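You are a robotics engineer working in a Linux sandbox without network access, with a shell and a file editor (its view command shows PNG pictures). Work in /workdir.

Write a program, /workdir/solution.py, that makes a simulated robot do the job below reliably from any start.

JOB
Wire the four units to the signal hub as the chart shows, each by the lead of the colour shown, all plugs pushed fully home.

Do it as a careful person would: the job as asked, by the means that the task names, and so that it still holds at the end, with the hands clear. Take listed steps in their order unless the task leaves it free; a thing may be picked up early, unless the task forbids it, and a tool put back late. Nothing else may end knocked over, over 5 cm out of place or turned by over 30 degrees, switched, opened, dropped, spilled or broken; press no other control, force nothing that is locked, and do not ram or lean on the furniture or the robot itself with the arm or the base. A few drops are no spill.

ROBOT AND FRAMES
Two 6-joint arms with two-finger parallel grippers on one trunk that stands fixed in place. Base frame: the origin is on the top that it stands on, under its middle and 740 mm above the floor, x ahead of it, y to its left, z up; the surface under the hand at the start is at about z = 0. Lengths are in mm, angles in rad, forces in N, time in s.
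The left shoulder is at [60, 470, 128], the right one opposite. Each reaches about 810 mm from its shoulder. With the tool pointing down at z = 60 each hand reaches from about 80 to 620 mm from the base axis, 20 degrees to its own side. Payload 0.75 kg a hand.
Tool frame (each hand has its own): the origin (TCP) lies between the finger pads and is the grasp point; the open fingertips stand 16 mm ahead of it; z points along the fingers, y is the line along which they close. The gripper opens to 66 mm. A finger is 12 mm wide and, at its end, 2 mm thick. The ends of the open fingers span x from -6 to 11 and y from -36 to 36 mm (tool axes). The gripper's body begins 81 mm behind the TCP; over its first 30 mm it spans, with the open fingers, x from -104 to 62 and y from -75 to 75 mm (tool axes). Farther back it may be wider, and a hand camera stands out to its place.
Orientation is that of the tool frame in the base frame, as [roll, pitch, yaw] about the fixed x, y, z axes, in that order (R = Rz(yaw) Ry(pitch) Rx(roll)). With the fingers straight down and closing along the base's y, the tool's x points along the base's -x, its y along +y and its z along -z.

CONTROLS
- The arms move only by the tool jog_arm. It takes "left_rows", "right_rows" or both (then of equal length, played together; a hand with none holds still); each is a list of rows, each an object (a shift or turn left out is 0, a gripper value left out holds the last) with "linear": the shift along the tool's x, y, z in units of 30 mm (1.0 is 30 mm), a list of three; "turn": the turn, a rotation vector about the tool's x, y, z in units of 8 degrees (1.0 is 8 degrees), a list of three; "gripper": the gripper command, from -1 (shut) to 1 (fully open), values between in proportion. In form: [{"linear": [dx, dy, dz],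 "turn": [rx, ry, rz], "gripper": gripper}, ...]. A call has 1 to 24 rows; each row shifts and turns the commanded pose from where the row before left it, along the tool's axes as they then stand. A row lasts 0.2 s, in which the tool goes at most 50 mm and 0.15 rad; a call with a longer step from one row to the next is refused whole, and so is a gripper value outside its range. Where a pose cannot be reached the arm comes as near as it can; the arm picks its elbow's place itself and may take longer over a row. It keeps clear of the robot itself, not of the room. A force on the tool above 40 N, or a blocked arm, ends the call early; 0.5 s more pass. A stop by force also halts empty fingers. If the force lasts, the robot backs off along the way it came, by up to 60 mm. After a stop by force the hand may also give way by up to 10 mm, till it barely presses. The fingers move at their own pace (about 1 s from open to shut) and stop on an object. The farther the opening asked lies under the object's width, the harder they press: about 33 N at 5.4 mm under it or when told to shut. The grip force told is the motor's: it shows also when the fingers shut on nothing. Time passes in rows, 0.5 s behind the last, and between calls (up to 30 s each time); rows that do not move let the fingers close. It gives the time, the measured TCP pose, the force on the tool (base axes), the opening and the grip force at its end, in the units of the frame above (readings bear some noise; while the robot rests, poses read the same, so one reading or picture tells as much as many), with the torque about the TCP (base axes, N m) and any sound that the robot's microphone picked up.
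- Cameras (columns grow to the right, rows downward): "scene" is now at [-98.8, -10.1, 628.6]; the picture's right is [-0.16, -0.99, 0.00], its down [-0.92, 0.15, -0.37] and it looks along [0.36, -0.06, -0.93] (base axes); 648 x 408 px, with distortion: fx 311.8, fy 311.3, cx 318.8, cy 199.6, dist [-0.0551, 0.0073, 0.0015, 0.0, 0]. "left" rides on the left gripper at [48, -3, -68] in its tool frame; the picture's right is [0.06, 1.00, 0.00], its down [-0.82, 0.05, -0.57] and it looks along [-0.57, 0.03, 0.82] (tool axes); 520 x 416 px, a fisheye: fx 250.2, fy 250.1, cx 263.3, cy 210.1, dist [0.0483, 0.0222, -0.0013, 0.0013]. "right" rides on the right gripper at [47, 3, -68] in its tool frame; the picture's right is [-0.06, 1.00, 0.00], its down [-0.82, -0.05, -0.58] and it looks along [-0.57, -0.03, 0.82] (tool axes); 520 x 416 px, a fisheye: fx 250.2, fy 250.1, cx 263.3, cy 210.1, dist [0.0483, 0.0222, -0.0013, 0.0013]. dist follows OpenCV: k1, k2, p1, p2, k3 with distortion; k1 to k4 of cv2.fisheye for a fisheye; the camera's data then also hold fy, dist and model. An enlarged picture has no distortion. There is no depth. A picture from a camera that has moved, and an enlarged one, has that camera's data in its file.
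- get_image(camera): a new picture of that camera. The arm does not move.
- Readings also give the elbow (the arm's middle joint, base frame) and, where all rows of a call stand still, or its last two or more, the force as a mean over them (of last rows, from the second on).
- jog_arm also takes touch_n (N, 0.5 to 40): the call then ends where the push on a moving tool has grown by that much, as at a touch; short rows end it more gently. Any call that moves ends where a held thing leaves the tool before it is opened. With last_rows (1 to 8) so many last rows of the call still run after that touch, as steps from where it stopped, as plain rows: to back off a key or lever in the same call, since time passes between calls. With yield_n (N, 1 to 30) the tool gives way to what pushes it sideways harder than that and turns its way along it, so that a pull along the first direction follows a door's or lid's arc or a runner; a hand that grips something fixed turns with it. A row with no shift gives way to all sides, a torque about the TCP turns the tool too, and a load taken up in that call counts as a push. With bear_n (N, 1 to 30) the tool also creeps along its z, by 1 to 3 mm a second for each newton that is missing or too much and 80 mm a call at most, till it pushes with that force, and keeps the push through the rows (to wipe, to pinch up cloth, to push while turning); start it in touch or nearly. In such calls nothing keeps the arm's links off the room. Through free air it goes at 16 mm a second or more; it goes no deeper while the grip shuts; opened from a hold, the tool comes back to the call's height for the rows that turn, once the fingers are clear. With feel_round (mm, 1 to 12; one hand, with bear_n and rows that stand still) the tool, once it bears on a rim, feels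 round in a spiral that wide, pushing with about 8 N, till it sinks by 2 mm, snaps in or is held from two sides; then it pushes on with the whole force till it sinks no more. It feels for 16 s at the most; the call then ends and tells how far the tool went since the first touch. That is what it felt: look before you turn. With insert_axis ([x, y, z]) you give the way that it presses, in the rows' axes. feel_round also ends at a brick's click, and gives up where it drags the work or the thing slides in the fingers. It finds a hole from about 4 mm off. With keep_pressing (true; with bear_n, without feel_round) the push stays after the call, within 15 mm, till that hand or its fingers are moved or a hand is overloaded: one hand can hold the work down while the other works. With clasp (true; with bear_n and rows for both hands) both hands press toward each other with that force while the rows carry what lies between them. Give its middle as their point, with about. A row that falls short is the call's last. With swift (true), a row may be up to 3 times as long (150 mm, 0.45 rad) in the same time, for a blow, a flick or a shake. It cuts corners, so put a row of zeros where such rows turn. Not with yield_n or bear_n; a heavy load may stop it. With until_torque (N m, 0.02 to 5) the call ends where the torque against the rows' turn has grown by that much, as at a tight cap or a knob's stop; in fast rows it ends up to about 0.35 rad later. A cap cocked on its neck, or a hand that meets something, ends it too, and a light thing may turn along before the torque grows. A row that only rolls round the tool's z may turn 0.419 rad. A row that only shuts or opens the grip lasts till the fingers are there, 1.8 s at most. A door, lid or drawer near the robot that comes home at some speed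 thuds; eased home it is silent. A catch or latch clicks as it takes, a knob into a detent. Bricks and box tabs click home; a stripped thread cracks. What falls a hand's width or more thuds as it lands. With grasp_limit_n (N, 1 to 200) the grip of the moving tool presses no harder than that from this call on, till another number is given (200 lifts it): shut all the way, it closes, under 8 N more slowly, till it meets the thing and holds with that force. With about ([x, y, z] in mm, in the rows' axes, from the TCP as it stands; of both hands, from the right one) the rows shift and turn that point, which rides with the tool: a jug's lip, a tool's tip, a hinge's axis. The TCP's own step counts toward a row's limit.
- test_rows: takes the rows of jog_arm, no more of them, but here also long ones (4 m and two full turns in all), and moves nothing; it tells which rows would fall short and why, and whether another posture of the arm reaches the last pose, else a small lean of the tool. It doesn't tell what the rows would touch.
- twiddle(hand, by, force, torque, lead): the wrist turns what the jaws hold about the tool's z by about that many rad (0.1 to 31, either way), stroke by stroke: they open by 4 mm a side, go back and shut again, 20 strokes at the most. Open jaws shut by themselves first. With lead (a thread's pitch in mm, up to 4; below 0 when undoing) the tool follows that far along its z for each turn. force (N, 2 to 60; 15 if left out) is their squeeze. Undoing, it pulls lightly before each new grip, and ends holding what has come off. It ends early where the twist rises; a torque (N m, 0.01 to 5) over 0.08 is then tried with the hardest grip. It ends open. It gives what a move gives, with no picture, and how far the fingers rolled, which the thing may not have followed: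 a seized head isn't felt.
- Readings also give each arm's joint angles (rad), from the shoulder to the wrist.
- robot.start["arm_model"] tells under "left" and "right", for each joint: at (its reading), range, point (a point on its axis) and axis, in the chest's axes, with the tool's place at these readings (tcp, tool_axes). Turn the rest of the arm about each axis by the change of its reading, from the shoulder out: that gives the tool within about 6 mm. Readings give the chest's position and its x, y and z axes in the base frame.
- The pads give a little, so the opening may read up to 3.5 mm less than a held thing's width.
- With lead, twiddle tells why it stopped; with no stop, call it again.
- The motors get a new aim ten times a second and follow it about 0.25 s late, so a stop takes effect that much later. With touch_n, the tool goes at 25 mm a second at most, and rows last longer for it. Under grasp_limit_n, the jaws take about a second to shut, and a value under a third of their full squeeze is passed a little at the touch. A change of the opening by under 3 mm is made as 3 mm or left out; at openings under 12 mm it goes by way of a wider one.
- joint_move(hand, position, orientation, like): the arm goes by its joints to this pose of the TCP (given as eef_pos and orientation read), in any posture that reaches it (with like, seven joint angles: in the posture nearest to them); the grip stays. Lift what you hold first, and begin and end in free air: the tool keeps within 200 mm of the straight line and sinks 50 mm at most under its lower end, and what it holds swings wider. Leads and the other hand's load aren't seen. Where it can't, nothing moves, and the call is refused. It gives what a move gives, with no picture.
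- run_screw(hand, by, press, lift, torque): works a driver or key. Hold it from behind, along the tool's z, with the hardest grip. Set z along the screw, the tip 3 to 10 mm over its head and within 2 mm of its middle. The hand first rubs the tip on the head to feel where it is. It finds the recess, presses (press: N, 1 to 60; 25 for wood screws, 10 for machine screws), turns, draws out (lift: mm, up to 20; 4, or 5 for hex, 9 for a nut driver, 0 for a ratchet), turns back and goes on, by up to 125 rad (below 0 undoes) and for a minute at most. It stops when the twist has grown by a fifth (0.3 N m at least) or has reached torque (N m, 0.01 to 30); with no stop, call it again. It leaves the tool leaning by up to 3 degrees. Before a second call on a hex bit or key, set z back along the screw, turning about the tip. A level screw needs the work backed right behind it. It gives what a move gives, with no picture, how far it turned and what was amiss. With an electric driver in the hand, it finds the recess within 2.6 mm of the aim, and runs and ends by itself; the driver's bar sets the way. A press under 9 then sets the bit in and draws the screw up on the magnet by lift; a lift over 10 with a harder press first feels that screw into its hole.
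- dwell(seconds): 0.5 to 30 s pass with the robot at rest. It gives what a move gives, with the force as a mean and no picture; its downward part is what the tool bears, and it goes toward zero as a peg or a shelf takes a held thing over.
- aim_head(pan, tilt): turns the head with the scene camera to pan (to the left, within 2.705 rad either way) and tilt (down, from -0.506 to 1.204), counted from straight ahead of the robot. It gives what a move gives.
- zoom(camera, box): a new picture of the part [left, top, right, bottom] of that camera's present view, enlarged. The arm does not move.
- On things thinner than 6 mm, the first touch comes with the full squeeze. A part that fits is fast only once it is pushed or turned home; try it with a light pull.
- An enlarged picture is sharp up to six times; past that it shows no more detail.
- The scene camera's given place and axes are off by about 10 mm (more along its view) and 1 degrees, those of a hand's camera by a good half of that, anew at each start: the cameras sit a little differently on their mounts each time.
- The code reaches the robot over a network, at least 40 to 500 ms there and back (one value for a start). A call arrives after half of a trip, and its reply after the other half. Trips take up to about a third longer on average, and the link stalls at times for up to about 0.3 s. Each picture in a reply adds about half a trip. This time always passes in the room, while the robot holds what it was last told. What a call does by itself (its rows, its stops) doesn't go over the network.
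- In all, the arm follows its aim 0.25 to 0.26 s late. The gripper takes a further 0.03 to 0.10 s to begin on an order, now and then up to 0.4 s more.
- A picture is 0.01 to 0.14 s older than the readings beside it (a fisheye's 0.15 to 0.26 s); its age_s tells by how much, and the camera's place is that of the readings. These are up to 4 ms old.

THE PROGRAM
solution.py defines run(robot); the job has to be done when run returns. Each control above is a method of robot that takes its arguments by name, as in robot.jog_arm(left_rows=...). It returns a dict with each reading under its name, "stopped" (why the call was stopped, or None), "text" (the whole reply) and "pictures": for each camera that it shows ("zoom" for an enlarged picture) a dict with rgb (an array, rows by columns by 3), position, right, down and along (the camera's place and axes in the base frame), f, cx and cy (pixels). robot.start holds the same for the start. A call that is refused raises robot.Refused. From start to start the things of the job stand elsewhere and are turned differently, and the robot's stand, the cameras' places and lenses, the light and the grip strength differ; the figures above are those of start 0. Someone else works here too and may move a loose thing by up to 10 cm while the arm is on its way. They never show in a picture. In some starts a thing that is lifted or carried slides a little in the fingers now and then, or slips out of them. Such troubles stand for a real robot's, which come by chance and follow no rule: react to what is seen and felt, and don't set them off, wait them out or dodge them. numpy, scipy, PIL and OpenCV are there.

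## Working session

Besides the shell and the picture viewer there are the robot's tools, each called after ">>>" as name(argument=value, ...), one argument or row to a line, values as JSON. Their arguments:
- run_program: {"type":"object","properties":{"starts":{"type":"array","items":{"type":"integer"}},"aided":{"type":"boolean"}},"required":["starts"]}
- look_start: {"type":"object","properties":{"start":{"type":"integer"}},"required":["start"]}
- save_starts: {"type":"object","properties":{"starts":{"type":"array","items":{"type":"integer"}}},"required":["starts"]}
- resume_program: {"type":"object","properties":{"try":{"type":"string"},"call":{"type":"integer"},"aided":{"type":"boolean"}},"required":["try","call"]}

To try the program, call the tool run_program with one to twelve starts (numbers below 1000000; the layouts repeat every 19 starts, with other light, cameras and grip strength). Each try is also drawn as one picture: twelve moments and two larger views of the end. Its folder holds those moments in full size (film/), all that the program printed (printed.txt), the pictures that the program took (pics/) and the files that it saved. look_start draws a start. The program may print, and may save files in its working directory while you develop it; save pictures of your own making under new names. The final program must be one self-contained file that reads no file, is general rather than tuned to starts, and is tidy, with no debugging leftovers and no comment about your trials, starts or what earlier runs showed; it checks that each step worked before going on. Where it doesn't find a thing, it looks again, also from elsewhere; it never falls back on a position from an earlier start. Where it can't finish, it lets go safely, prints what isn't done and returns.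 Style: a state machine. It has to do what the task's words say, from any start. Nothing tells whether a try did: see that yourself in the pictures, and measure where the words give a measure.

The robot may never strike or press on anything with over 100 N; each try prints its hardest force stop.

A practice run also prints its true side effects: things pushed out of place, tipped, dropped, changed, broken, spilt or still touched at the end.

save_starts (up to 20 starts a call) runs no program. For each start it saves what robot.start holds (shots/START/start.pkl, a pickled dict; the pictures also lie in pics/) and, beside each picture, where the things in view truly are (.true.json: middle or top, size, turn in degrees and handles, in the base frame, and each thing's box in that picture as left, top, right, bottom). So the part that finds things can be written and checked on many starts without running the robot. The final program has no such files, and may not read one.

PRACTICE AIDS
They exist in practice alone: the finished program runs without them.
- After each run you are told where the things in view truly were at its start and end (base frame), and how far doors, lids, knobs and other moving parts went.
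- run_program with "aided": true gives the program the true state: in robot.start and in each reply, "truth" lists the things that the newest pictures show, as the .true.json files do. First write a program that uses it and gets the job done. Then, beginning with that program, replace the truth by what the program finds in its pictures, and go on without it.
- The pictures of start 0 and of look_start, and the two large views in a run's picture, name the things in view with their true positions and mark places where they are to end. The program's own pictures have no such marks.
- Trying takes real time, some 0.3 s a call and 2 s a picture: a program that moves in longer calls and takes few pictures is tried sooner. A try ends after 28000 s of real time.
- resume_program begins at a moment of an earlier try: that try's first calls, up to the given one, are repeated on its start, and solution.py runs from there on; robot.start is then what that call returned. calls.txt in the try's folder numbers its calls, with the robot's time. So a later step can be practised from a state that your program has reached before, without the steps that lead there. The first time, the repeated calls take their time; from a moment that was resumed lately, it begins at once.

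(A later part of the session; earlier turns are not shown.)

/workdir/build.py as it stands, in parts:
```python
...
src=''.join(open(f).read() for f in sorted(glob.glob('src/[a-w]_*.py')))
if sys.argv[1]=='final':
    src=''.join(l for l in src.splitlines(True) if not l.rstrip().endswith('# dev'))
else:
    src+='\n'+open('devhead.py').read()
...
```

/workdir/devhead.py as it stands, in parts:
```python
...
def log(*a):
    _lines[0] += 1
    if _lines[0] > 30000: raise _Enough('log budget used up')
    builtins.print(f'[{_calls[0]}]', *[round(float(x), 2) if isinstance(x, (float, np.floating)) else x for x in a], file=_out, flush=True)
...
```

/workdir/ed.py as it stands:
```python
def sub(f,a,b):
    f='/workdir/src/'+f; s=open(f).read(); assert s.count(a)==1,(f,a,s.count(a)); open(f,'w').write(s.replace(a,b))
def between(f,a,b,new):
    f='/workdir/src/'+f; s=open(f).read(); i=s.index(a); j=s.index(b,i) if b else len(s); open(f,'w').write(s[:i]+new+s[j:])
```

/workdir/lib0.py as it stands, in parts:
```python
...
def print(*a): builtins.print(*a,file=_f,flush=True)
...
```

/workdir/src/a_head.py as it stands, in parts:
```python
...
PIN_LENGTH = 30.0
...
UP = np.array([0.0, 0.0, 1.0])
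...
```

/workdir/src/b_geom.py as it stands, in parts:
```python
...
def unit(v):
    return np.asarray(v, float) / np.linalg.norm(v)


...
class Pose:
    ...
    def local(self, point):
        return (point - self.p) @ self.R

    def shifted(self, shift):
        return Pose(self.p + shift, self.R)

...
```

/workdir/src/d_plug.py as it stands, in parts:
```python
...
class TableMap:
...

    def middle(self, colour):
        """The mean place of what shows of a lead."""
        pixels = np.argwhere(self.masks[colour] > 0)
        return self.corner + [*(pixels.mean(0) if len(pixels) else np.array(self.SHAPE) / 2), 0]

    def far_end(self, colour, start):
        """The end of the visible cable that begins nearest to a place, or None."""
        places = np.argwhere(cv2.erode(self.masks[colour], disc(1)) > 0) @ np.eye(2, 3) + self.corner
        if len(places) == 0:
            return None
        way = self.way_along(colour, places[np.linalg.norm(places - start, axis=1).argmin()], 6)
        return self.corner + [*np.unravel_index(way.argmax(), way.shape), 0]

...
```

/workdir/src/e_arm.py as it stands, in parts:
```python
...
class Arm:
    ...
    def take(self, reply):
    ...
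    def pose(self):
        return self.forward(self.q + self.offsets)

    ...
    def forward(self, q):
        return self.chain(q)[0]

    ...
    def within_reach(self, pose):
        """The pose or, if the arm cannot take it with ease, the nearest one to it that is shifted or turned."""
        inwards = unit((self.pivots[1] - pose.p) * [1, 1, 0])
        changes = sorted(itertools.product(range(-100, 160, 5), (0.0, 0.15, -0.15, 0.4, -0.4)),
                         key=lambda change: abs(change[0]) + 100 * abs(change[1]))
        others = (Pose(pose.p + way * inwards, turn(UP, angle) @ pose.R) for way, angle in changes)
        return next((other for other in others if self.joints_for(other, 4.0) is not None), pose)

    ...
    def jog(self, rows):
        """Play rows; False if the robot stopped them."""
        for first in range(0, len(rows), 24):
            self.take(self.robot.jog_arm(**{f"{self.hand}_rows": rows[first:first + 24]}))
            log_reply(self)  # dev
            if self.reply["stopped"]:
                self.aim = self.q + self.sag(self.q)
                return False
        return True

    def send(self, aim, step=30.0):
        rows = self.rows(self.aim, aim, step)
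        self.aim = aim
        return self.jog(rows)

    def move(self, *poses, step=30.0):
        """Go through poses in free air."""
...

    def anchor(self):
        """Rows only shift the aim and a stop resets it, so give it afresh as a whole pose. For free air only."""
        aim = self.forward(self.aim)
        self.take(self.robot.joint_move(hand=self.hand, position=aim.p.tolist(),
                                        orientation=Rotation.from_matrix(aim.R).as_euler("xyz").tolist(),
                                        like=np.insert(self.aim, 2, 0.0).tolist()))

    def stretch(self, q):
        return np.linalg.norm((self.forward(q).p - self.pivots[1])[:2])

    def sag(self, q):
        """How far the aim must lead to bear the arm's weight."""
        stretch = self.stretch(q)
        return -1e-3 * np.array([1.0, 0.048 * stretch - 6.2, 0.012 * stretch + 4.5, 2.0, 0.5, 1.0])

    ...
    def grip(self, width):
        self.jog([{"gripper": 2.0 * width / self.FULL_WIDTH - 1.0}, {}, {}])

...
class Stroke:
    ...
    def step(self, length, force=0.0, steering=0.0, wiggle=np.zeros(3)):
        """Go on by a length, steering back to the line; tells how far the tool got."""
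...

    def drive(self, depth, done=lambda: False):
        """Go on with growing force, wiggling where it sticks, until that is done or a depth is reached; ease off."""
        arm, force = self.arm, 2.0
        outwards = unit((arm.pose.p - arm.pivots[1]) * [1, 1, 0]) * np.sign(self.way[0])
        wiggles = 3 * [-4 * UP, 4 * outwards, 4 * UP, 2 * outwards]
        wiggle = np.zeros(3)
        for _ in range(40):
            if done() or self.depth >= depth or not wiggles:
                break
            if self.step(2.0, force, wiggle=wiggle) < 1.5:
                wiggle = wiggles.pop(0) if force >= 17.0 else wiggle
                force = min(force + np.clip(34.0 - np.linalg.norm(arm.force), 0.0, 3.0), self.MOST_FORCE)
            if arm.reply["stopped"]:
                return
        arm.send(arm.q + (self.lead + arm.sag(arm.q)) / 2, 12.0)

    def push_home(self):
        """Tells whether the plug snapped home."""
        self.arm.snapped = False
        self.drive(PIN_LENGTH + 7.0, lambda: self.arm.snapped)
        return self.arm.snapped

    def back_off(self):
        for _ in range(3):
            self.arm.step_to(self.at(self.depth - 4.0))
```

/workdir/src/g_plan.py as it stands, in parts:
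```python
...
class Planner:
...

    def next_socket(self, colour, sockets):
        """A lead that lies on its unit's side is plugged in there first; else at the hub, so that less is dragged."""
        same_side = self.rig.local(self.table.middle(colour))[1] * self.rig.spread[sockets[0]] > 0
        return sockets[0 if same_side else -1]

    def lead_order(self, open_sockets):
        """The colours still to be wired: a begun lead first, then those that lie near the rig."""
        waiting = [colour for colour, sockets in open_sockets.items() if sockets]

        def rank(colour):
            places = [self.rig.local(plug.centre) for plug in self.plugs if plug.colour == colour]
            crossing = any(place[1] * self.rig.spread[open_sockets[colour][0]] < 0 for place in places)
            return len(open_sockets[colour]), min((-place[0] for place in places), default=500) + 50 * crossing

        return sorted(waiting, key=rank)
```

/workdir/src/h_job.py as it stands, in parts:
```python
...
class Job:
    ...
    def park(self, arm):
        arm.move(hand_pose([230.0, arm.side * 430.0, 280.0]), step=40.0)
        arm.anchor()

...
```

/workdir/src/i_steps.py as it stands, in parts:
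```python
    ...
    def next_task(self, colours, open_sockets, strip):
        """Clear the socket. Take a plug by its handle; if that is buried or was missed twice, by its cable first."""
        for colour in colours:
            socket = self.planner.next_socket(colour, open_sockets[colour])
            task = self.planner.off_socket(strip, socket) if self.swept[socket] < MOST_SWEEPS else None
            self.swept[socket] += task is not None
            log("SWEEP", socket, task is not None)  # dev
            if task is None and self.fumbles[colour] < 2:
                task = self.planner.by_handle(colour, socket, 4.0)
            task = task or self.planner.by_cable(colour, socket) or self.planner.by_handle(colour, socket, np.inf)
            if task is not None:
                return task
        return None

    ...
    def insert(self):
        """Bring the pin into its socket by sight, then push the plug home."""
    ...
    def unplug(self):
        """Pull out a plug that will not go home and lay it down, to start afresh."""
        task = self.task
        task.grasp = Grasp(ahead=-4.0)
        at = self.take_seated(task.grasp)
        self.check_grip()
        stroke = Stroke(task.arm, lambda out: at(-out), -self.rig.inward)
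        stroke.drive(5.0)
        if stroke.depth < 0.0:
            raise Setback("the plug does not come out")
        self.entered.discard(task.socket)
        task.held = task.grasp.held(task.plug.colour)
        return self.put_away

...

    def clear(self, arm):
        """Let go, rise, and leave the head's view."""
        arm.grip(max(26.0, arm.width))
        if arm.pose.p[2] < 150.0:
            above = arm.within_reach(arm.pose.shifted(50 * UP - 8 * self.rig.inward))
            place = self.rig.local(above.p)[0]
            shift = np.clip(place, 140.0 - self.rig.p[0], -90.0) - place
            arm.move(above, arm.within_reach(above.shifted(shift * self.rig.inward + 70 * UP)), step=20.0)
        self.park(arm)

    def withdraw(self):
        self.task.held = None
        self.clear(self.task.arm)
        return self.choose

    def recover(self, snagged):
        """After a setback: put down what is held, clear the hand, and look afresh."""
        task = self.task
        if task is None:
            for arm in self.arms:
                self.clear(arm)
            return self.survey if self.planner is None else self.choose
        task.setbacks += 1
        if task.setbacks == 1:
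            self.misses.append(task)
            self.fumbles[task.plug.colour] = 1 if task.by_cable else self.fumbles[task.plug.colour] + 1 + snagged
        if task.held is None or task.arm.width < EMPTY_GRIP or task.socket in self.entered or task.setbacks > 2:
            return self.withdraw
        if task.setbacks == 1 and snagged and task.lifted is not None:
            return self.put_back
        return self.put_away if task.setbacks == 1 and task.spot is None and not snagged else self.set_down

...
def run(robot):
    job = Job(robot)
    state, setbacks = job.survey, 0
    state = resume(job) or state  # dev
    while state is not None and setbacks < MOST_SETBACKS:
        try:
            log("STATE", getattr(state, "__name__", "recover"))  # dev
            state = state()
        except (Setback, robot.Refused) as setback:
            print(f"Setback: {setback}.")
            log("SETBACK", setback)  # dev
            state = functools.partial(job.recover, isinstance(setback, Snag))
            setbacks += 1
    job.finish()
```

```bash
cd /workdir; cat > tmp/e1.py <<'EOF'
import sys; sys.path.insert(0,'/workdir')
from ed import *
sub('e_arm.py','''        """Play rows; False if the robot stopped them."""''','''        """Play rows; False if the robot stopped them or cut them short."""''')
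sub('e_arm.py','''            if self.reply["stopped"]:
                self.aim = self.q''','''            if self.reply["stopped"] or "out of reach" in self.reply["text"]:
                self.aim = self.q''')
between('e_arm.py','    def anchor(self):','    def stretch','''    def anchor(self):
        """Rows only shift the aim and a stop resets it, so give it afresh as a whole pose: to rest where it is."""
        q = self.q + self.sag(self.q)
        aim = self.forward(q)
        self.take(self.robot.joint_move(hand=self.hand, position=aim.p.tolist(), like=np.insert(q, 2, 0.0).tolist(),
                                        orientation=Rotation.from_matrix(aim.R).as_euler("xyz").tolist()))
        self.aim = q

''')
between('g_plan.py','    def next_socket','    def lead_order','')
between('d_plug.py','    def middle(self','    def far_end','')
sub('i_steps.py','self.planner.next_socket(colour, open_sockets[colour])','open_sockets[colour][0]')
between('i_steps.py','    def clear(self, arm):','    def withdraw','''    def clear(self, arm):
        """Let go, rise, and leave the head's view."""
        arm.grip(max(26.0, arm.width))
        if arm.pose.p[2] < 150.0:
            place = self.rig.local(arm.pose.p)[0]
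            with contextlib.suppress(Setback):
                arm.move(arm.within_reach(arm.pose.shifted(50 * UP - 8 * (place > -90) * self.rig.inward)), step=20.0)
            shift = np.clip(place, 140.0 - self.rig.p[0], -90.0) - place
            arm.move(arm.within_reach(arm.pose.shifted(shift * self.rig.inward + 70 * UP)), step=20.0)
        self.park(arm)

''')
sub('i_steps.py','''        if task.held is None or task.arm.width''','''        if task.setbacks > 2:
            with contextlib.suppress(self.robot.Refused):
                task.arm.anchor()
        if task.held is None or task.arm.width''')
sub('i_steps.py','''            print(f"Setback: {setback}.")
            log("SETBACK", setback)  # dev
''','''            print(f"Setback: {setback}.")  # final
            log("SETBACK", setback)  # dev
''')
s=open('/workdir/build.py').read()
s=s.replace("if not l.rstrip().endswith('# dev'))\n","if not l.rstrip().endswith('# dev')).replace('  # final','')\n").replace("else:\n","else:\n    src=''.join(l for l in src.splitlines(True) if not l.rstrip().endswith('# final'))\n",1)
open('/workdir/build.py','w').write(s)
EOF
python3 tmp/e1.py; python3 build.py dev; cat build.py; python3 pushes.py 032 | tail -40 | cut -c1-200; cat pushes.py
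```

```text
1871 lines
import sys,glob,re
# python3 build.py final | dev [experiment.py]
src=''.join(open(f).read() for f in sorted(glob.glob('src/[a-w]_*.py')))
if sys.argv[1]=='final':
    src=''.join(l for l in src.splitlines(True) if not l.rstrip().endswith('# dev')).replace('  # final','')
else:
    src=''.join(l for l in src.splitlines(True) if not l.rstrip().endswith('# final'))
    src+='\n'+open('devhead.py').read()
    for f in sys.argv[2:]: src+='\n'+open(f).read()
    src+='''
_run = run
def run(robot):
    try: _run(_Counted(robot))
    except (Exception, _Enough): _lines[0] = 0; log(traceback.format_exc()); print(traceback.format_exc()[-400:])
    finally: pickle.dump(_kept, open('log.pkl', 'wb'))
'''
compile(src,'solution.py','exec'); open('solution.py','w').write(src); print(len(src.splitlines()),'lines')
start31 [190] BIAS right blue 0 ['0.1', '-0.1'] top 23.7 n 13 [(23.0, 22.2, ['0.5', '-0.5'], [-24, -22, -7])] end 32.2 ['0.1', '-0.6'] SNAP
start31 [250] BIAS left green 2 ['-0.5', '0.5'] top 20.0 n 12 [(17.0, 22.8, ['-1.', '-1.'], [-12, -9, 4])] end 32.7 ['-0.7', '-0.9'] SNAP
start31 [343] BIAS right green 7 ['-0.1', '-0.2'] top 14.0 n 12 [(11.0, 21.6, ['0.2', '0.2'], [-19, -2, 4])] end 31.6 ['-0.1', '0.5'] SNAP
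start31 [406] BIAS right yellow 1 ['-0.1', '0.1'] top 17.0 n 10 [(14.0, 22.1, ['0.7', '-0.1'], [-18, -6, 2])] end 31.5 ['-0.', '-0.3'] SNAP
start31 [495] BIAS left yellow 4 ['0.6', '0.2'] top 14.0 n 10 [(11.0, 21.3, ['-0.6', '-0.5'], [-21, 7, 3])] end 30.7 ['0.1', '-0.1'] SNAP
start31 [572] BIAS left red 5 ['-0.7', '0.4'] top 26.0 n 20 [(26.0, 22.0, ['-1.', '0.9'], [-27, -1, 1])] end 32.3 ['-0.5', '0.5'] SNAP
start31 [664] BIAS right red 3 ['-0.5', '-0.1'] top 17.0 n 9 [(14.0, 21.9, ['-0.3', '0.3'], [-21, -11, 2])] end 31.9 ['-0.5', '0.4'] SNAP
start32 [131] BIAS right blue 6 ['-0.1', '-0.'] top 14.0 n 9 [(11.0, 21.1, ['0.8', '-0.4'], [-18, -7, 3])] end 30.0 ['0.1', '0.1'] SNAP
start32 [213] BIAS left blue 0 ['0.3', '0.4'] top 17.0 n 11 [(14.0, 22.3, ['0.1', '0.3'], [-20, 6, 1])] end 32.3 ['0.8', '0.3'] SNAP
start32 [271] BIAS left green 2 ['-0.1', '0.'] top 17.0 n 9 [(14.0, 22.1, ['-0.2', '-0.2'], [-16, 1, 4])] end 31.8 ['0.4', '0.3'] SNAP
start32 [355] BIAS right green 7 ['-0.1', '0.3'] top 14.0 n 11 [(11.0, 21.4, ['-0.2', '0.1'], [-20, -3, 3])] end 31.1 ['-0.1', '-0.'] SNAP
start32 [412] BIAS left red 5 ['0.1', '-0.1'] top 17.0 n 11 [(14.0, 22.7, ['0.5', '-0.2'], [-22, 6, 1])] end 32.7 ['0.9', '0.3'] SNAP
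start32 [497] BIAS right red 3 ['-0.7', '-0.1'] top 17.0 n 10 [(14.0, 21.4, ['0.3', '0.6'], [-21, -10, 0])] end 31.6 ['0.2', '0.6'] SNAP
start32 [560] BIAS left yellow 1 ['0.1', '0.1'] top 14.0 n 8 [(11.0, 21.3, ['0.3', '-0.2'], [-20, 10, 3])] end 30.6 ['1.1', '-0.4'] SNAP
start32 [657] BIAS left yellow 4 ['-0.1', '0.'] top 14.0 n 12 [(11.0, 23.1, ['-0.1', '-0.1'], [-21, 4, 2])] end 33.5 ['0.', '0.6'] SNAP
start33 [164] BIAS left green 2 ['-1.4', '0.5'] top 26.0 n 20 [(26.0, 23.4, ['-0.8', '0.3'], [-19, 10, 4])] end 23.6 ['-0.9', '0.3'] 
start33 [198] boot 7.0 [] top 20.0 n 8 [(20.0, 34.4, ['1.3', '0.2'], [-25, -10, 3])] end 34.4 ['1.3', '0.2'] SNAP
start33 [261] BIAS right green 7 ['-0.2', '-0.3'] top 14.0 n 14 [(11.0, 22.0, ['0.5', '-0.9'], [-24, -3, 4])] end 32.0 ['0.5', '0.'] SNAP
start33 [320] BIAS right blue 6 ['-0.6', '0.1'] top 14.0 n 10 [(11.0, 22.0, ['0.5', '-0.'], [-21, -9, 1])] end 32.1 ['0.3', '0.3'] SNAP
start33 [378] BIAS right blue 0 ['-0.2', '-0.1'] top 20.0 n 10 [(17.0, 23.0, ['1.7', '-0.1'], [-21, -12, 1])] end 31.9 ['0.7', '-0.2'] SNAP
start33 [437] BIAS left red 5 ['0.', '-0.3'] top 17.0 n 10 [(14.0, 20.9, ['-0.3', '-0.2'], [-22, 10, 3])] end 32.1 ['0.8', '1.4'] SNAP
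start33 [526] BIAS right red 3 ['-0.1', '0.1'] top 17.0 n 10 [(14.0, 22.4, ['1.3', '0.2'], [-21, -10, 1])] end 32.5 ['0.9', '0.4'] SNAP
start33 [585] BIAS right yellow 1 ['-0.2', '-0.6'] top 26.0 n 14 [(23.0, 22.7, ['1.9', '0.2'], [-25, -18, 2])] end 33.7 ['1.4', '1.3'] SNAP
start33 [646] BIAS left yellow 4 ['-0.3', '0.6'] top 20.0 n 12 [(17.0, 22.0, ['-0.1', '0.5'], [-24, 4, -3])] end 32.7 ['0.', '0.7'] SNAP
start35 [132] BIAS right blue 6 ['-0.1', '0.1'] top 14.0 n 10 [(11.0, 20.1, ['0.3', '0.1'], [-20, -11, 2])] end 30.3 ['0.2', '0.4'] SNAP
start35 [213] BIAS left blue 0 ['-0.3', '0.3'] top 17.0 n 11 [(14.0, 22.7, ['0.1', '0.5'], [-18, 4, 3])] end 33.1 ['0.6', '0.8'] SNAP
start35 [298] BIAS left green 2 ['0.1', '0.1'] top 17.0 n 9 [(14.0, 23.4, ['-0.2', '-0.1'], [-18, 7, 2])] end 33.1 ['0.4', '0.1'] SNAP
start35 [360] BIAS right green 7 ['0.5', '0.6'] top 17.0 n 12 [(17.0, 22.4, ['0.1', '0.3'], [-23, -3, -2])] end 29.9 ['0.1', '0.'] SNAP
start35 [419] BIAS left red 5 ['0.3', '0.1'] top 20.0 n 12 [(17.0, 22.5, ['0.', '0.'], [-23, 5, 3])] end 32.9 ['0.2', '0.3'] SNAP
start35 [476] BIAS left red 3 ['0.1', '-0.3'] top 26.0 n 19 [(26.0, 23.2, ['0.1', '0.6'], [-22, 20, -3])] end 23.2 ['0.1', '0.6'] 
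start35 [509] boot 6.6 [] top 11.0 n 6 [(8.0, 22.2, ['1.8', '-0.4'], [-14, -6, 4])] end 31.9 ['0.9', '0.8'] SNAP
start35 [563] BIAS right yellow 1 ['-0.3', '-0.4'] top 20.0 n 10 [(17.0, 22.1, ['1.1', '0.8'], [-21, -15, 0])] end 32.5 ['0.8', '0.1'] SNAP
start36 [134] BIAS right blue 6 ['-0.2', '0.1'] top 14.0 n 10 [(11.0, 22.1, ['0.2', '0.2'], [-20, -8, 2])] end 32.2 ['-0.1', '0.2'] SNAP
start36 [226] BIAS left blue 0 ['-0.7', '-0.2'] top 14.0 n 11 [(11.0, 21.9, ['-0.1', '-0.2'], [-17, 8, 1])] end 32.7 ['-0.3', '0.2'] SNAP
start36 [280] BIAS left green 2 ['0.3', '0.1'] top 17.0 n 12 [(14.0, 23.1, ['-0.9', '-0.5'], [-22, 12, -2])] end 32.4 ['-0.4', '-0.5'] SNAP
start36 [346] BIAS right green 7 ['-0.2', '0.1'] top 14.0 n 10 [(11.0, 22.0, ['0.1', '0.3'], [-23, -5, 4])] end 31.7 ['-0.3', '0.3'] SNAP
start36 [482] BIAS left yellow 1 ['0.1', '0.1'] top 17.0 n 11 [(14.0, 22.6, ['-0.4', '-0.4'], [-18, 4, 1])] end 32.8 ['-0.4', '-0.1'] SNAP
start36 [568] BIAS left yellow 4 ['0.3', '-0.4'] top 17.0 n 12 [(14.0, 22.1, ['-0.1', '0.6'], [-20, 2, 0])] end 32.9 ['0.1', '0.2'] SNAP
start36 [635] BIAS right red 3 ['-0.2', '0.1'] top 17.0 n 11 [(14.0, 22.2, ['-0.3', '0.4'], [-20, -8, 0])] end 31.9 ['-0.4', '0.4'] SNAP
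start36 [695] BIAS left red 5 ['-0.1', '-0.2'] top 14.0 n 10 [(11.0, 22.0, ['-0.4', '1.1'], [-20, 7, 1])] end 31.4 ['-0.4', '0.9'] SNAP
import sys,glob,re
for d in sorted(glob.glob(f'/workdir/runs/{sys.argv[1]}_start*')):
    cur=None
    for l in open(d+'/out.txt'):
        if 'BIAS' in l or '] boot' in l: head=' '.join(l.split()[:5]); cur=[]; end=''; ang=re.findall(r'\[(.*?)\]',l)[-1].split()[1:]
        elif cur is not None and '] step' in l:
            m=re.search(r'F([\d.]+) (\S+) \[(.*?)\] \[(.*?)\]',l); cur.append((float(m[1]),float(m[2]),m[3].split(),[round(float(x)) for x in m[4].split()]))
        elif cur is not None and 'REPLY' in l: end+='SNAP' if 'snap' in l else 'STOP'
        elif cur is not None and 'STATE' in l:
            stuck=[c for c in cur if 18<c[1]<23.5][-1:] or cur[-1:]
            if cur: print(d.split('_')[-1],head,ang,'top',max(c[0] for c in cur),'n',len(cur),stuck,'end',cur[-1][1],cur[-1][2],end)
            cur=None
```

```bash
cd /workdir; ls runs/032_start29 runs/032_start29/film | head -40; cat runs/032_start29/printed.txt | tail -5; grep -h ROUND runs/032_start29/out.txt | tail -12; grep -h ROUND runs/032_start32/out.txt | tail -9;  python3 pushes.py 032 | grep "start29" | cut -c1-200
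```

```text
runs/032_start29:
calls.txt
film
film.png
log.pkl
out.txt
pics
printed.txt
solution.py

runs/032_start29/film:
00_0s.png
01_47s.png
02_84s.png
03_138s.png
04_192s.png
05_300s.png
06_414s.png
07_609s.png
08_713s.png
09_880s.png
10_1031s.png
11_1240s.png
Setback: the red plug points the other way.
Setback: the fingers are 0.0 mm apart and do not hold what they should.
Setback: a cable rides on the plug.
Setback: the fingers are 0.7 mm apart and do not hold what they should.
All plugs are home.
[619] ROUND 16 home [0, 1, 2, 6, 7] {0: 29.0, 1: 29.0, 2: 28.0, 6: 29.5, 7: 30.5}
[703] ROUND 17 home [0, 1, 2, 4, 6, 7] {0: 29.0, 1: 28.0, 2: 28.0, 4: 28.0, 6: 29.5, 7: 30.5}
[715] ROUND 18 home [0, 1, 2, 4, 6, 7] {0: 28.0, 1: 28.0, 2: 28.0, 4: 28.5, 6: 29.0, 7: 30.5}
[725] ROUND 19 home [0, 1, 2, 4, 6, 7] {0: 29.0, 1: 28.0, 2: 28.0, 4: 28.5, 6: 29.0, 7: 30.5}
[743] ROUND 20 home [0, 1, 2, 4, 6, 7] {0: 29.0, 1: 28.0, 2: 29.0, 4: 28.0, 6: 29.5, 7: 30.5}
[753] ROUND 21 home [0, 1, 2, 4, 6, 7] {0: 29.0, 1: 29.0, 2: 29.0, 4: 28.0, 6: 29.0, 7: 30.5}
[763] ROUND 22 home [0, 1, 2, 4, 6, 7] {0: 29.0, 1: 28.0, 2: 29.0, 4: 28.0, 6: 29.0, 7: 30.5}
[777] ROUND 23 home [0, 1, 2, 4, 6, 7] {0: 28.75, 1: 28.0, 2: 28.0, 4: 28.0, 6: 29.5, 7: 30.5}
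[839] ROUND 24 home [0, 1, 2, 4, 5, 6, 7] {0: 28.75, 1: 28.0, 2: 28.0, 4: 28.0, 5: 30.0, 6: 29.0, 7: 30.5}
[865] ROUND 25 home [0, 1, 2, 4, 5, 6, 7] {0: 29.0, 1: 29.0, 2: 28.0, 4: 27.5, 5: 30.0, 6: 29.5, 7: 30.5}
[876] ROUND 26 home [0, 1, 2, 4, 5, 6, 7] {0: 29.0, 1: 29.0, 2: 29.0, 4: 27.5, 5: 30.0, 6: 29.5, 7: 30.5}
[971] ROUND 27 home [0, 1, 2, 3, 4, 5, 6, 7] {0: 29.0, 1: 28.0, 2: 27.5, 3: 29.0, 4: 27.5, 5: 29.0, 6: 29.5, 7: 30.5}
[312] ROUND 6 home [0, 2, 6] {0: 29.5, 2: 29.0, 6: 27.5}
[373] ROUND 7 home [0, 2, 6, 7] {0: 29.0, 2: 29.0, 6: 28.0, 7: 29.0}
[430] ROUND 8 home [0, 2, 5, 6, 7] {0: 29.5, 2: 29.0, 5: 30.0, 6: 28.0, 7: 27.75}
[454] ROUND 9 home [0, 2, 5, 6, 7] {0: 29.5, 2: 29.0, 5: 30.0, 6: 28.0, 7: 29.0}
[514] ROUND 10 home [0, 2, 3, 5, 6, 7] {0: 29.0, 2: 29.0, 3: 29.0, 5: 30.0, 6: 28.0, 7: 27.833333333333332}
[575] ROUND 11 home [0, 1, 2, 3, 5, 6, 7] {0: 29.0, 1: 27.5, 2: 29.0, 3: 29.0, 5: 30.0, 6: 28.0, 7: 27.833333333333332}
[600] ROUND 12 home [0, 1, 2, 3, 5, 6, 7] {0: 29.0, 1: 27.5, 2: 29.0, 3: 29.0, 5: 30.0, 6: 28.0, 7: 29.0}
[616] ROUND 13 home [0, 1, 2, 3, 5, 6, 7] {0: 29.0, 1: 27.5, 2: 29.0, 3: 29.0, 5: 30.0, 6: 28.0, 7: 27.833333333333332}
[676] ROUND 14 home [0, 1, 2, 3, 4, 5, 6, 7] {0: 29.0, 1: 27.5, 2: 29.0, 3: 29.0, 4: 30.5, 5: 30.0, 6: 28.0, 7: 29.0}
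start29 [133] BIAS right blue 6 ['-0.2', '0.'] top 14.0 n 10 [(11.0, 21.8, ['-0.1', '0.2'], [-18, -6, 0])] end 32.8 ['0.', '0.1'] SNAP
start29 [219] BIAS left blue 0 ['-0.4', '0.1'] top 17.0 n 12 [(14.0, 21.7, ['-0.5', '-0.2'], [-17, 3, 2])] end 31.9 ['-0.1', '-0.'] SNAP
start29 [285] BIAS left green 2 ['-0.2', '2.2'] top 23.0 n 13 [(23.0, 23.2, ['-0.1', '0.4'], [-17, 3, -2])] end 31.9 ['-0.', '0.3'] SNAP
start29 [515] BIAS right green 7 ['-0.3', '0.1'] top 20.0 n 13 [(14.0, 22.7, ['0.6', '1.3'], [-25, -4, 1])] end 32.9 ['0.3', '1.1'] SNAP
start29 [602] BIAS left yellow 1 ['-0.3', '0.1'] top 17.0 n 10 [(14.0, 21.2, ['-0.4', '0.1'], [-20, 7, 1])] end 31.5 ['-0.1', '0.4'] SNAP
start29 [683] BIAS left yellow 4 ['0.3', '-0.1'] top 14.0 n 13 [(11.0, 22.4, ['-0.7', '-0.3'], [-20, 4, 2])] end 31.5 ['-0.2', '-0.1'] SNAP
start29 [822] BIAS left red 5 ['-0.4', '-1.1'] top 14.0 n 10 [(11.0, 20.8, ['-0.7', '1.7'], [-19, 6, 4])] end 31.0 ['-0.2', '1.7'] SNAP
start29 [953] BIAS right red 3 ['0.2', '-0.2'] top 17.0 n 11 [(14.0, 22.0, ['0.5', '-0.3'], [-24, -12, 1])] end 32.4 ['0.3', '0.2'] SNAP
```

```bash
cd /workdir; cat > tmp/e2.py <<'EOF'
import sys; sys.path.insert(0,'/workdir')
from ed import *
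between('e_arm.py','    def drive(self','    def back_off','''    def drive(self, depth, done=lambda: False):
        """Go on with growing force, wiggling where it sticks, until that is done or a depth is reached."""
        arm, force = self.arm, 2.0
        outwards = unit((arm.pose.p - arm.pivots[1]) * [1, 1, 0]) * np.sign(self.way[0])
        wiggles = 3 * [-4 * UP, 4 * outwards, 4 * UP, 2 * outwards]
        wiggle = np.zeros(3)
        for _ in range(40):
            if self.step(2.0, force, wiggle=wiggle) < 1.5:
                wiggle = wiggles.pop(0) if force >= 17.0 else wiggle
                force = min(force + np.clip(34.0 - np.linalg.norm(arm.force), 0.0, 3.0), self.MOST_FORCE)
            if done() or self.depth >= depth or not wiggles or arm.reply["stopped"]:
                break

    def ease_off(self):
        self.arm.send(self.arm.q + (self.lead + self.arm.sag(self.arm.q)) / 2, 12.0)

    def push_home(self):
        """Push till the plug snaps in, then on to its stop; tells whether it snapped."""
        self.arm.snapped = False
        self.drive(PIN_LENGTH + 7.0, lambda: self.arm.snapped)
        if self.arm.snapped and not self.arm.reply["stopped"]:
            self.step(2.0, 14.0)
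        self.ease_off()
        return self.arm.snapped

''')
sub('i_steps.py','''        stroke.drive(5.0)
''','''        stroke.drive(5.0)
        stroke.ease_off()
''')
EOF
python3 tmp/e2.py; python3 build.py dev
```

```text
1875 lines
```

>>> run_program(
  starts=[38,40,41,45,48,52,53,54,55,56],
)

```text
start 38: the program ran to its end; ended at 999 s after 719 calls; force stops 1, the hardest at 40 N; side effects: none; picture: runs/033_start38/film.png
truly, at the start (base frame, mm): yellow jack lead middle [112.0, -227.0, 3.0]; yellow jack plug middle [92.0, -68.0, 8.0], turned 9.0 degrees; yellow jack plug middle [136.0, -68.0, 8.0], turned 4.0 degrees; red jack lead middle [109.0, 231.0, 3.0]; red jack plug middle [73.0, 74.0, 8.0], turned 171.0 degrees; red jack plug middle [117.0, 70.0, 8.0], turned -1.0 degrees; blue jack lead middle [272.0, -205.0, 3.0]; blue jack plug middle [218.0, -61.0, 8.0], turned -158.0 degrees; blue jack plug middle [258.0, -42.0, 8.0], turned 175.0 degrees; green jack lead middle [183.0, 240.0, 3.0]; green jack plug middle [170.0, 80.0, 8.0], turned 171.0 degrees; green jack plug middle [214.0, 82.0, 8.0], turned 6.0 degrees; wiring chart middle [496.0, -45.0, 133.0], turned -87.0 degrees
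truly, at the end (base frame, mm): yellow jack lead middle [196.0, 186.0, 21.0]; yellow jack plug middle [298.0, 43.0, 34.0], turned -90.0 degrees; yellow jack plug middle [298.0, 355.0, 34.0], turned -90.0 degrees; red jack lead middle [157.0, 89.0, 14.0]; red jack plug middle [298.0, -49.0, 34.0], turned -92.0 degrees; red jack plug middle [298.0, 225.0, 34.0], turned -126.0 degrees; blue jack lead middle [180.0, -51.0, 14.0]; blue jack plug middle [298.0, -185.0, 34.0], turned 37.0 degrees; blue jack plug middle [298.0, 89.0, 34.0], turned 90.0 degrees; green jack lead middle [255.0, -128.0, 20.0]; green jack plug middle [298.0, -3.0, 34.0], turned -90.0 degrees; green jack plug middle [298.0, -315.0, 34.0], turned 95.0 degrees; output hub middle [200.0, 625.0, 25.0], turned -90.0 degrees; three-armed cover middle [321.0, 680.0, 9.0], turned -90.0 degrees; large bearing middle [115.0, 670.0, 5.0], turned 180.0 degrees; lobed disc middle [200.0, 726.0, 9.0], turned -73.0 degrees
All plugs are home.

start 40: the program ran to its end; ended at 937 s after 768 calls; force stops 0; side effects: none; picture: runs/033_start40/film.png
truly, at the start (base frame, mm): yellow jack lead middle [97.0, -169.0, 3.0]; yellow jack plug middle [144.0, -15.0, 8.0], turned -14.0 degrees; yellow jack plug middle [184.0, -34.0, 8.0], turned -19.0 degrees; red jack lead middle [242.0, 214.0, 5.0]; red jack plug middle [139.0, 96.0, 7.0], turned -28.0 degrees; red jack plug middle [172.0, 65.0, 7.0], turned -33.0 degrees; blue jack lead middle [361.0, -180.0, 3.0]; blue jack plug middle [283.0, -49.0, 8.0], turned -146.0 degrees; blue jack plug middle [318.0, -23.0, 8.0], turned 176.0 degrees; green jack lead middle [219.0, 211.0, 4.0]; green jack plug middle [280.0, 63.0, 7.0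], turned 29.0 degrees; green jack plug middle [320.0, 85.0, 7.0], turned 31.0 degrees; wiring chart middle [600.0, -11.0, 133.0], turned -91.0 degrees
truly, at the end (base frame, mm): yellow jack lead middle [264.0, 200.0, 15.0]; yellow jack plug middle [398.0, 355.0, 34.0], turned 62.0 degrees; yellow jack plug middle [398.0, 43.0, 34.0], turned 87.0 degrees; red jack lead middle [307.0, 73.0, 17.0]; red jack plug middle [398.0, -49.0, 34.0], turned -90.0 degrees; red jack plug middle [398.0, 225.0, 34.0], turned 90.0 degrees; blue jack lead middle [283.0, -57.0, 13.0]; blue jack plug middle [398.0, -185.0, 34.0], turned 86.0 degrees; blue jack plug middle [398.0, 89.0, 34.0], turned 90.0 degrees; green jack lead middle [270.0, -141.0, 22.0]; green jack plug middle [398.0, -315.0, 34.0], turned -92.0 degrees; green jack plug middle [398.0, -3.0, 34.0], turned 89.0 degrees; output hub middle [300.0, 625.0, 25.0], turned -90.0 degrees; large bearing middle [215.0, 670.0, 5.0], turned 180.0 degrees; lobed disc middle [300.0, 726.0, 9.0], turned -73.0 degrees; three-armed cover middle [421.0, 680.0, 9.0], turned -90.0 degrees
All plugs are home.

start 41: the program ran to its end; ended at 869 s after 718 calls; force stops 0; side effects: none; picture: runs/033_start41/film.png
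truly, at the start (base frame, mm): yellow jack lead middle [230.0, -168.0, 5.0]; yellow jack plug middle [156.0, -25.0, 7.0], turned -161.0 degrees; yellow jack plug middle [195.0, -13.0, 7.0], turned -164.0 degrees; red jack lead middle [151.0, 246.0, 3.0]; red jack plug middle [183.0, 88.0, 8.0], turned -164.0 degrees; red jack plug middle [224.0, 103.0, 8.0], turned 24.0 degrees; blue jack lead middle [227.0, -180.0, 4.0]; blue jack plug middle [287.0, -32.0, 8.0], turned 168.0 degrees; blue jack plug middle [323.0, -53.0, 8.0], turned -24.0 degrees; green jack lead middle [342.0, 234.0, 3.0]; green jack plug middle [287.0, 86.0, 8.0], turned 157.0 degrees; green jack plug middle [329.0, 71.0, 8.0], turned -18.0 degrees; wiring chart middle [615.0, 51.0, 133.0], turned -90.0 degrees
truly, at the end (base frame, mm): yellow jack lead middle [294.0, 179.0, 22.0]; yellow jack plug middle [398.0, 43.0, 34.0], turned -90.0 degrees; yellow jack plug middle [398.0, 355.0, 34.0], turned 89.0 degrees; red jack lead middle [257.0, 90.0, 14.0]; red jack plug middle [398.0, -49.0, 34.0], turned -90.0 degrees; red jack plug middle [398.0, 225.0, 34.0], turned 92.0 degrees; blue jack lead middle [257.0, -46.0, 14.0]; blue jack plug middle [398.0, 89.0, 34.0], turned 90.0 degrees; blue jack plug middle [398.0, -185.0, 34.0], turned -89.0 degrees; green jack lead middle [263.0, -160.0, 13.0]; green jack plug middle [398.0, -315.0, 34.0], turned -91.0 degrees; green jack plug middle [398.0, -3.0, 34.0], turned 104.0 degrees; output hub middle [300.0, 625.0, 25.0], turned -90.0 degrees; large bearing middle [215.0, 670.0, 5.0], turned 180.0 degrees; lobed disc middle [300.0, 726.0, 9.0], turned -73.0 degrees; three-armed cover middle [421.0, 680.0, 9.0], turned -90.0 degrees
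All plugs are home.

start 45: the program ran to its end; ended at 1008 s after 790 calls; force stops 1, the hardest at 44 N; side effects: none; picture: runs/033_start45/film.png
truly, at the start (base frame, mm): yellow jack lead middle [155.0, -175.0, 3.0]; yellow jack plug middle [103.0, -23.0, 8.0], turned 21.0 degrees; yellow jack plug middle [146.0, -14.0, 8.0], turned 16.0 degrees; red jack lead middle [188.0, 242.0, 5.0]; red jack plug middle [108.0, 101.0, 7.0], turned 157.0 degrees; red jack plug middle [146.0, 88.0, 7.0], turned 157.0 degrees; blue jack lead middle [308.0, -225.0, 3.0]; blue jack plug middle [236.0, -87.0, 8.0], turned -153.0 degrees; blue jack plug middle [274.0, -66.0, 8.0], turned -166.0 degrees; green jack lead middle [228.0, 241.0, 5.0]; green jack plug middle [248.0, 79.0, 7.0], turned 7.0 degrees; green jack plug middle [287.0, 94.0, 7.0], turned 13.0 degrees; wiring chart middle [552.0, 47.0, 133.0], turned -89.0 degrees
truly, at the end (base frame, mm): yellow jack lead middle [218.0, 182.0, 15.0]; yellow jack plug middle [348.0, 355.0, 34.0], turned -88.0 degrees; yellow jack plug middle [348.0, 43.0, 34.0], turned 89.0 degrees; red jack lead middle [226.0, 96.0, 17.0]; red jack plug middle [348.0, 225.0, 34.0], turned -90.0 degrees; red jack plug middle [348.0, -49.0, 34.0], turned 92.0 degrees; blue jack lead middle [253.0, -28.0, 16.0]; blue jack plug middle [348.0, 89.0, 34.0], turned -88.0 degrees; blue jack plug middle [348.0, -185.0, 34.0], turned 87.0 degrees; green jack lead middle [219.0, -148.0, 13.0]; green jack plug middle [348.0, -315.0, 34.0], turned 92.0 degrees; green jack plug middle [348.0, -3.0, 34.0], turned 91.0 degrees; output hub middle [250.0, 625.0, 25.0], turned -90.0 degrees; large bearing middle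 [165.0, 670.0, 5.0], turned 180.0 degrees; three-armed cover middle [371.0, 680.0, 9.0], turned -90.0 degrees; lobed disc middle [250.0, 726.0, 9.0], turned -73.0 degrees
All plugs are home.

start 48: the program ran to its end; ended at 957 s after 859 calls; force stops 0; side effects: none; picture: runs/033_start48/film.png
truly, at the start (base frame, mm): yellow jack lead middle [165.0, -160.0, 3.0]; yellow jack plug middle [165.0, 1.0, 8.0], turned 2.0 degrees; yellow jack plug middle [209.0, -5.0, 8.0], turned -3.0 degrees; red jack lead middle [267.0, 286.0, 5.0]; red jack plug middle [172.0, 157.0, 8.0], turned -28.0 degrees; red jack plug middle [209.0, 134.0, 8.0], turned -166.0 degrees; blue jack lead middle [316.0, -168.0, 3.0]; blue jack plug middle [262.0, -17.0, 8.0], turned -174.0 degrees; blue jack plug middle [305.0, -8.0, 8.0], turned 169.0 degrees; green jack lead middle [255.0, 245.0, 4.0]; green jack plug middle [312.0, 94.0, 8.0], turned -154.0 degrees; green jack plug middle [350.0, 117.0, 8.0], turned 27.0 degrees; wiring chart middle [616.0, 26.0, 133.0], turned -90.0 degrees
truly, at the end (base frame, mm): yellow jack lead middle [264.0, 200.0, 17.0]; yellow jack plug middle [398.0, 355.0, 34.0], turned 88.0 degrees; yellow jack plug middle [398.0, 43.0, 34.0], turned 93.0 degrees; red jack lead middle [257.0, 89.0, 14.0]; red jack plug middle [398.0, -49.0, 34.0], turned -90.0 degrees; red jack plug middle [398.0, 225.0, 34.0], turned -105.0 degrees; blue jack lead middle [343.0, -31.0, 24.0]; blue jack plug middle [398.0, 89.0, 34.0], turned 82.0 degrees; blue jack plug middle [398.0, -185.0, 34.0], turned -64.0 degrees; green jack lead middle [358.0, -123.0, 24.0]; green jack plug middle [398.0, -3.0, 34.0], turned -90.0 degrees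; green jack plug middle [398.0, -315.0, 34.0], turned 90.0 degrees; output hub middle [300.0, 625.0, 25.0], turned -90.0 degrees; large bearing middle [215.0, 670.0, 5.0], turned 180.0 degrees; lobed disc middle [300.0, 726.0, 9.0], turned -73.0 degrees; three-armed cover middle [421.0, 680.0, 9.0], turned -90.0 degrees
All plugs are home.

start 52: the program ran to its end; ended at 1225 s after 1106 calls; force stops 2, the hardest at 40 N; side effects: none; picture: runs/033_start52/film.png
truly, at the start (base frame, mm): yellow jack lead middle [85.0, -206.0, 3.0]; yellow jack plug middle [82.0, -45.0, 8.0], turned 4.0 degrees; yellow jack plug middle [126.0, -50.0, 8.0], turned -2.0 degrees; red jack lead middle [86.0, 225.0, 3.0]; red jack plug middle [133.0, 71.0, 8.0], turned -159.0 degrees; red jack plug middle [173.0, 90.0, 8.0], turned 29.0 degrees; blue jack lead middle [190.0, -207.0, 3.0]; blue jack plug middle [169.0, -48.0, 8.0], turned 174.0 degrees; blue jack plug middle [213.0, -48.0, 8.0], turned 157.0 degrees; green jack lead middle [319.0, 179.0, 3.0]; green jack plug middle [255.0, 43.0, 8.0], turned 138.0 degrees; green jack plug middle [292.0, 19.0, 8.0], turned -31.0 degrees; wiring chart middle [558.0, -43.0, 133.0], turned -89.0 degrees
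truly, at the end (base frame, mm): yellow jack lead middle [305.0, 138.0, 21.0]; yellow jack plug middle [348.0, -7.0, 34.0], turned 90.0 degrees; yellow jack plug middle [347.0, 305.0, 34.0], turned 89.0 degrees; red jack lead middle [206.0, 38.0, 17.0]; red jack plug middle [348.0, -99.0, 34.0], turned 90.0 degrees; red jack plug middle [348.0, 175.0, 34.0], turned -92.0 degrees; blue jack lead middle [210.0, -108.0, 13.0]; blue jack plug middle [348.0, 39.0, 34.0], turned -89.0 degrees; blue jack plug middle [348.0, -235.0, 34.0], turned -91.0 degrees; green jack lead middle [269.0, -210.0, 21.0]; green jack plug middle [348.0, -365.0, 34.0], turned -90.0 degrees; green jack plug middle [348.0, -53.0, 34.0], turned 91.0 degrees; output hub middle [250.0, 575.0, 25.0], turned -90.0 degrees; large bearing middle [165.0, 620.0, 5.0], turned 180.0 degrees; three-armed cover middle [371.0, 630.0, 9.0], turned -90.0 degrees; lobed disc middle [250.0, 676.0, 9.0], turned -73.0 degrees
All plugs are home.

start 53: the program ran to its end; ended at 750 s after 704 calls; force stops 0; side effects: none; picture: runs/033_start53/film.png
truly, at the start (base frame, mm): yellow jack lead middle [251.0, -158.0, 3.0]; yellow jack plug middle [141.0, -41.0, 8.0], turned 154.0 degrees; yellow jack plug middle [176.0, -16.0, 8.0], turned 41.0 degrees; red jack lead middle [239.0, 288.0, 3.0]; red jack plug middle [184.0, 137.0, 8.0], turned 164.0 degrees; red jack plug middle [227.0, 127.0, 8.0], turned -8.0 degrees; blue jack lead middle [335.0, -273.0, 4.0]; blue jack plug middle [310.0, -113.0, 8.0], turned -81.0 degrees; blue jack plug middle [357.0, -114.0, 8.0], turned 173.0 degrees; green jack lead middle [362.0, 299.0, 27.0]; green jack plug middle [289.0, 162.0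, 7.0], turned 160.0 degrees; green jack plug middle [332.0, 148.0, 8.0], turned -15.0 degrees; wiring chart middle [600.0, 12.0, 133.0], turned -93.0 degrees
truly, at the end (base frame, mm): yellow jack lead middle [305.0, 191.0, 17.0]; yellow jack plug middle [398.0, 355.0, 34.0], turned -90.0 degrees; yellow jack plug middle [398.0, 43.0, 34.0], turned -91.0 degrees; red jack lead middle [274.0, 100.0, 15.0]; red jack plug middle [398.0, -49.0, 34.0], turned 92.0 degrees; red jack plug middle [398.0, 225.0, 34.0], turned -100.0 degrees; blue jack lead middle [278.0, -40.0, 19.0]; blue jack plug middle [398.0, -185.0, 34.0], turned 88.0 degrees; blue jack plug middle [398.0, 89.0, 34.0], turned 88.0 degrees; green jack lead middle [294.0, -113.0, 20.0]; green jack plug middle [398.0, -315.0, 34.0], turned 90.0 degrees; green jack plug middle [398.0, -3.0, 34.0], turned 90.0 degrees; output hub middle [300.0, 625.0, 25.0], turned -90.0 degrees; large bearing middle [215.0, 670.0, 5.0], turned 180.0 degrees; lobed disc middle [300.0, 726.0, 9.0], turned -73.0 degrees; three-armed cover middle [421.0, 680.0, 9.0], turned -90.0 degrees
All plugs are home.

start 54: the program ran to its end; ended at 872 s after 759 calls; force stops 2, the hardest at 40 N; side effects: none; picture: runs/033_start54/film.png
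truly, at the start (base frame, mm): yellow jack lead middle [137.0, -176.0, 3.0]; yellow jack plug middle [107.0, -14.0, 8.0], turned 30.0 degrees; yellow jack plug middle [151.0, -19.0, 8.0], turned 10.0 degrees; red jack lead middle [224.0, 314.0, 3.0]; red jack plug middle [128.0, 185.0, 8.0], turned 147.0 degrees; red jack plug middle [166.0, 164.0, 8.0], turned -25.0 degrees; blue jack lead middle [212.0, -278.0, 3.0]; blue jack plug middle [224.0, -121.0, 8.0], turned 164.0 degrees; blue jack plug middle [266.0, -123.0, 8.0], turned -5.0 degrees; green jack lead middle [303.0, 201.0, 3.0]; green jack plug middle [256.0, 47.0, 8.0], turned 159.0 degrees; green jack plug middle [300.0, 40.0, 8.0], turned -6.0 degrees; wiring chart middle [560.0, 0.0, 133.0], turned -89.0 degrees
truly, at the end (base frame, mm): yellow jack lead middle [273.0, 209.0, 22.0]; yellow jack plug middle [348.0, 355.0, 34.0], turned 83.0 degrees; yellow jack plug middle [348.0, 43.0, 34.0], turned -90.0 degrees; red jack lead middle [208.0, 95.0, 24.0]; red jack plug middle [348.0, -49.0, 34.0], turned -89.0 degrees; red jack plug middle [348.0, 225.0, 34.0], turned 92.0 degrees; blue jack lead middle [215.0, -15.0, 18.0]; blue jack plug middle [348.0, 89.0, 34.0], turned 88.0 degrees; blue jack plug middle [347.0, -185.0, 34.0], turned 74.0 degrees; green jack lead middle [213.0, -161.0, 24.0]; green jack plug middle [348.0, -315.0, 34.0], turned 90.0 degrees; green jack plug middle [348.0, -3.0, 34.0], turned 90.0 degrees; output hub middle [250.0, 625.0, 25.0], turned -90.0 degrees; large bearing middle [165.0, 670.0, 5.0], turned 180.0 degrees; three-armed cover middle [371.0, 680.0, 9.0], turned -90.0 degrees; lobed disc middle [250.0, 726.0, 9.0], turned -73.0 degrees
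All plugs are home.

start 55: the program ran to its end; ended at 714 s after 671 calls; force stops 0; side effects: none; picture: runs/033_start55/film.png
truly, at the start (base frame, mm): yellow jack lead middle [140.0, -234.0, 3.0]; yellow jack plug middle [171.0, -76.0, 8.0], turned -8.0 degrees; yellow jack plug middle [212.0, -91.0, 8.0], turned -14.0 degrees; red jack lead middle [173.0, 229.0, 4.0]; red jack plug middle [131.0, 67.0, 8.0], turned 172.0 degrees; red jack plug middle [166.0, 78.0, 8.0], turned -16.0 degrees; blue jack lead middle [318.0, -299.0, 3.0]; blue jack plug middle [291.0, -140.0, 8.0], turned 176.0 degrees; blue jack plug middle [335.0, -139.0, 8.0], turned 159.0 degrees; green jack lead middle [194.0, 245.0, 6.0]; green jack plug middle [225.0, 86.0, 7.0], turned 13.0 degrees; green jack plug middle [266.0, 102.0, 7.0], turned 20.0 degrees; wiring chart middle [609.0, 31.0, 133.0], turned -90.0 degrees
truly, at the end (base frame, mm): yellow jack lead middle [265.0, 202.0, 14.0]; yellow jack plug middle [398.0, 355.0, 34.0], turned 90.0 degrees; yellow jack plug middle [398.0, 43.0, 34.0], turned 89.0 degrees; red jack lead middle [328.0, 57.0, 29.0]; red jack plug middle [398.0, -49.0, 34.0], turned -89.0 degrees; red jack plug middle [398.0, 225.0, 34.0], turned -91.0 degrees; blue jack lead middle [287.0, -50.0, 12.0]; blue jack plug middle [398.0, -185.0, 34.0], turned 87.0 degrees; blue jack plug middle [398.0, 89.0, 34.0], turned 87.0 degrees; green jack lead middle [309.0, -117.0, 24.0]; green jack plug middle [398.0, -3.0, 34.0], turned -90.0 degrees; green jack plug middle [398.0, -315.0, 34.0], turned 90.0 degrees; output hub middle [300.0, 625.0, 25.0], turned -90.0 degrees; large bearing middle [215.0, 670.0, 5.0],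 turned 180.0 degrees; lobed disc middle [300.0, 726.0, 9.0], turned -73.0 degrees; three-armed cover middle [421.0, 680.0, 9.0], turned -90.0 degrees
All plugs are home.

start 56: the program ran to its end; ended at 939 s after 763 calls; force stops 0; side effects: none; picture: runs/033_start56/film.png
truly, at the start (base frame, mm): yellow jack lead middle [258.0, -169.0, 3.0]; yellow jack plug middle [143.0, -56.0, 8.0], turned 48.0 degrees; yellow jack plug middle [178.0, -30.0, 8.0], turned 43.0 degrees; red jack lead middle [272.0, 243.0, 4.0]; red jack plug middle [176.0, 114.0, 7.0], turned -29.0 degrees; red jack plug middle [213.0, 92.0, 7.0], turned -28.0 degrees; blue jack lead middle [357.0, -192.0, 3.0]; blue jack plug middle [274.0, -65.0, 8.0], turned -143.0 degrees; blue jack plug middle [308.0, -37.0, 8.0], turned -176.0 degrees; green jack lead middle [321.0, 281.0, 4.0]; green jack plug middle [274.0, 125.0, 8.0], turned -9.0 degrees; green jack plug middle [314.0, 123.0, 8.0], turned -5.0 degrees; wiring chart middle [618.0, 35.0, 133.0], turned -89.0 degrees
truly, at the end (base frame, mm): yellow jack lead middle [329.0, 185.0, 15.0]; yellow jack plug middle [398.0, 43.0, 34.0], turned -90.0 degrees; yellow jack plug middle [398.0, 355.0, 34.0], turned -89.0 degrees; red jack lead middle [346.0, 53.0, 12.0]; red jack plug middle [398.0, 225.0, 34.0], turned 90.0 degrees; red jack plug middle [398.0, -49.0, 34.0], turned -90.0 degrees; blue jack lead middle [285.0, -53.0, 12.0]; blue jack plug middle [398.0, -185.0, 34.0], turned 84.0 degrees; blue jack plug middle [398.0, 89.0, 34.0], turned 89.0 degrees; green jack lead middle [353.0, -137.0, 27.0]; green jack plug middle [398.0, -315.0, 34.0], turned -93.0 degrees; green jack plug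 middle [398.0, -3.0, 34.0], turned 90.0 degrees; output hub middle [300.0, 625.0, 25.0], turned -90.0 degrees; large bearing middle [215.0, 670.0, 5.0], turned 180.0 degrees; lobed disc middle [300.0, 726.0, 9.0], turned -73.0 degrees; three-armed cover middle [421.0, 680.0, 9.0], turned -90.0 degrees
All plugs are home.
```

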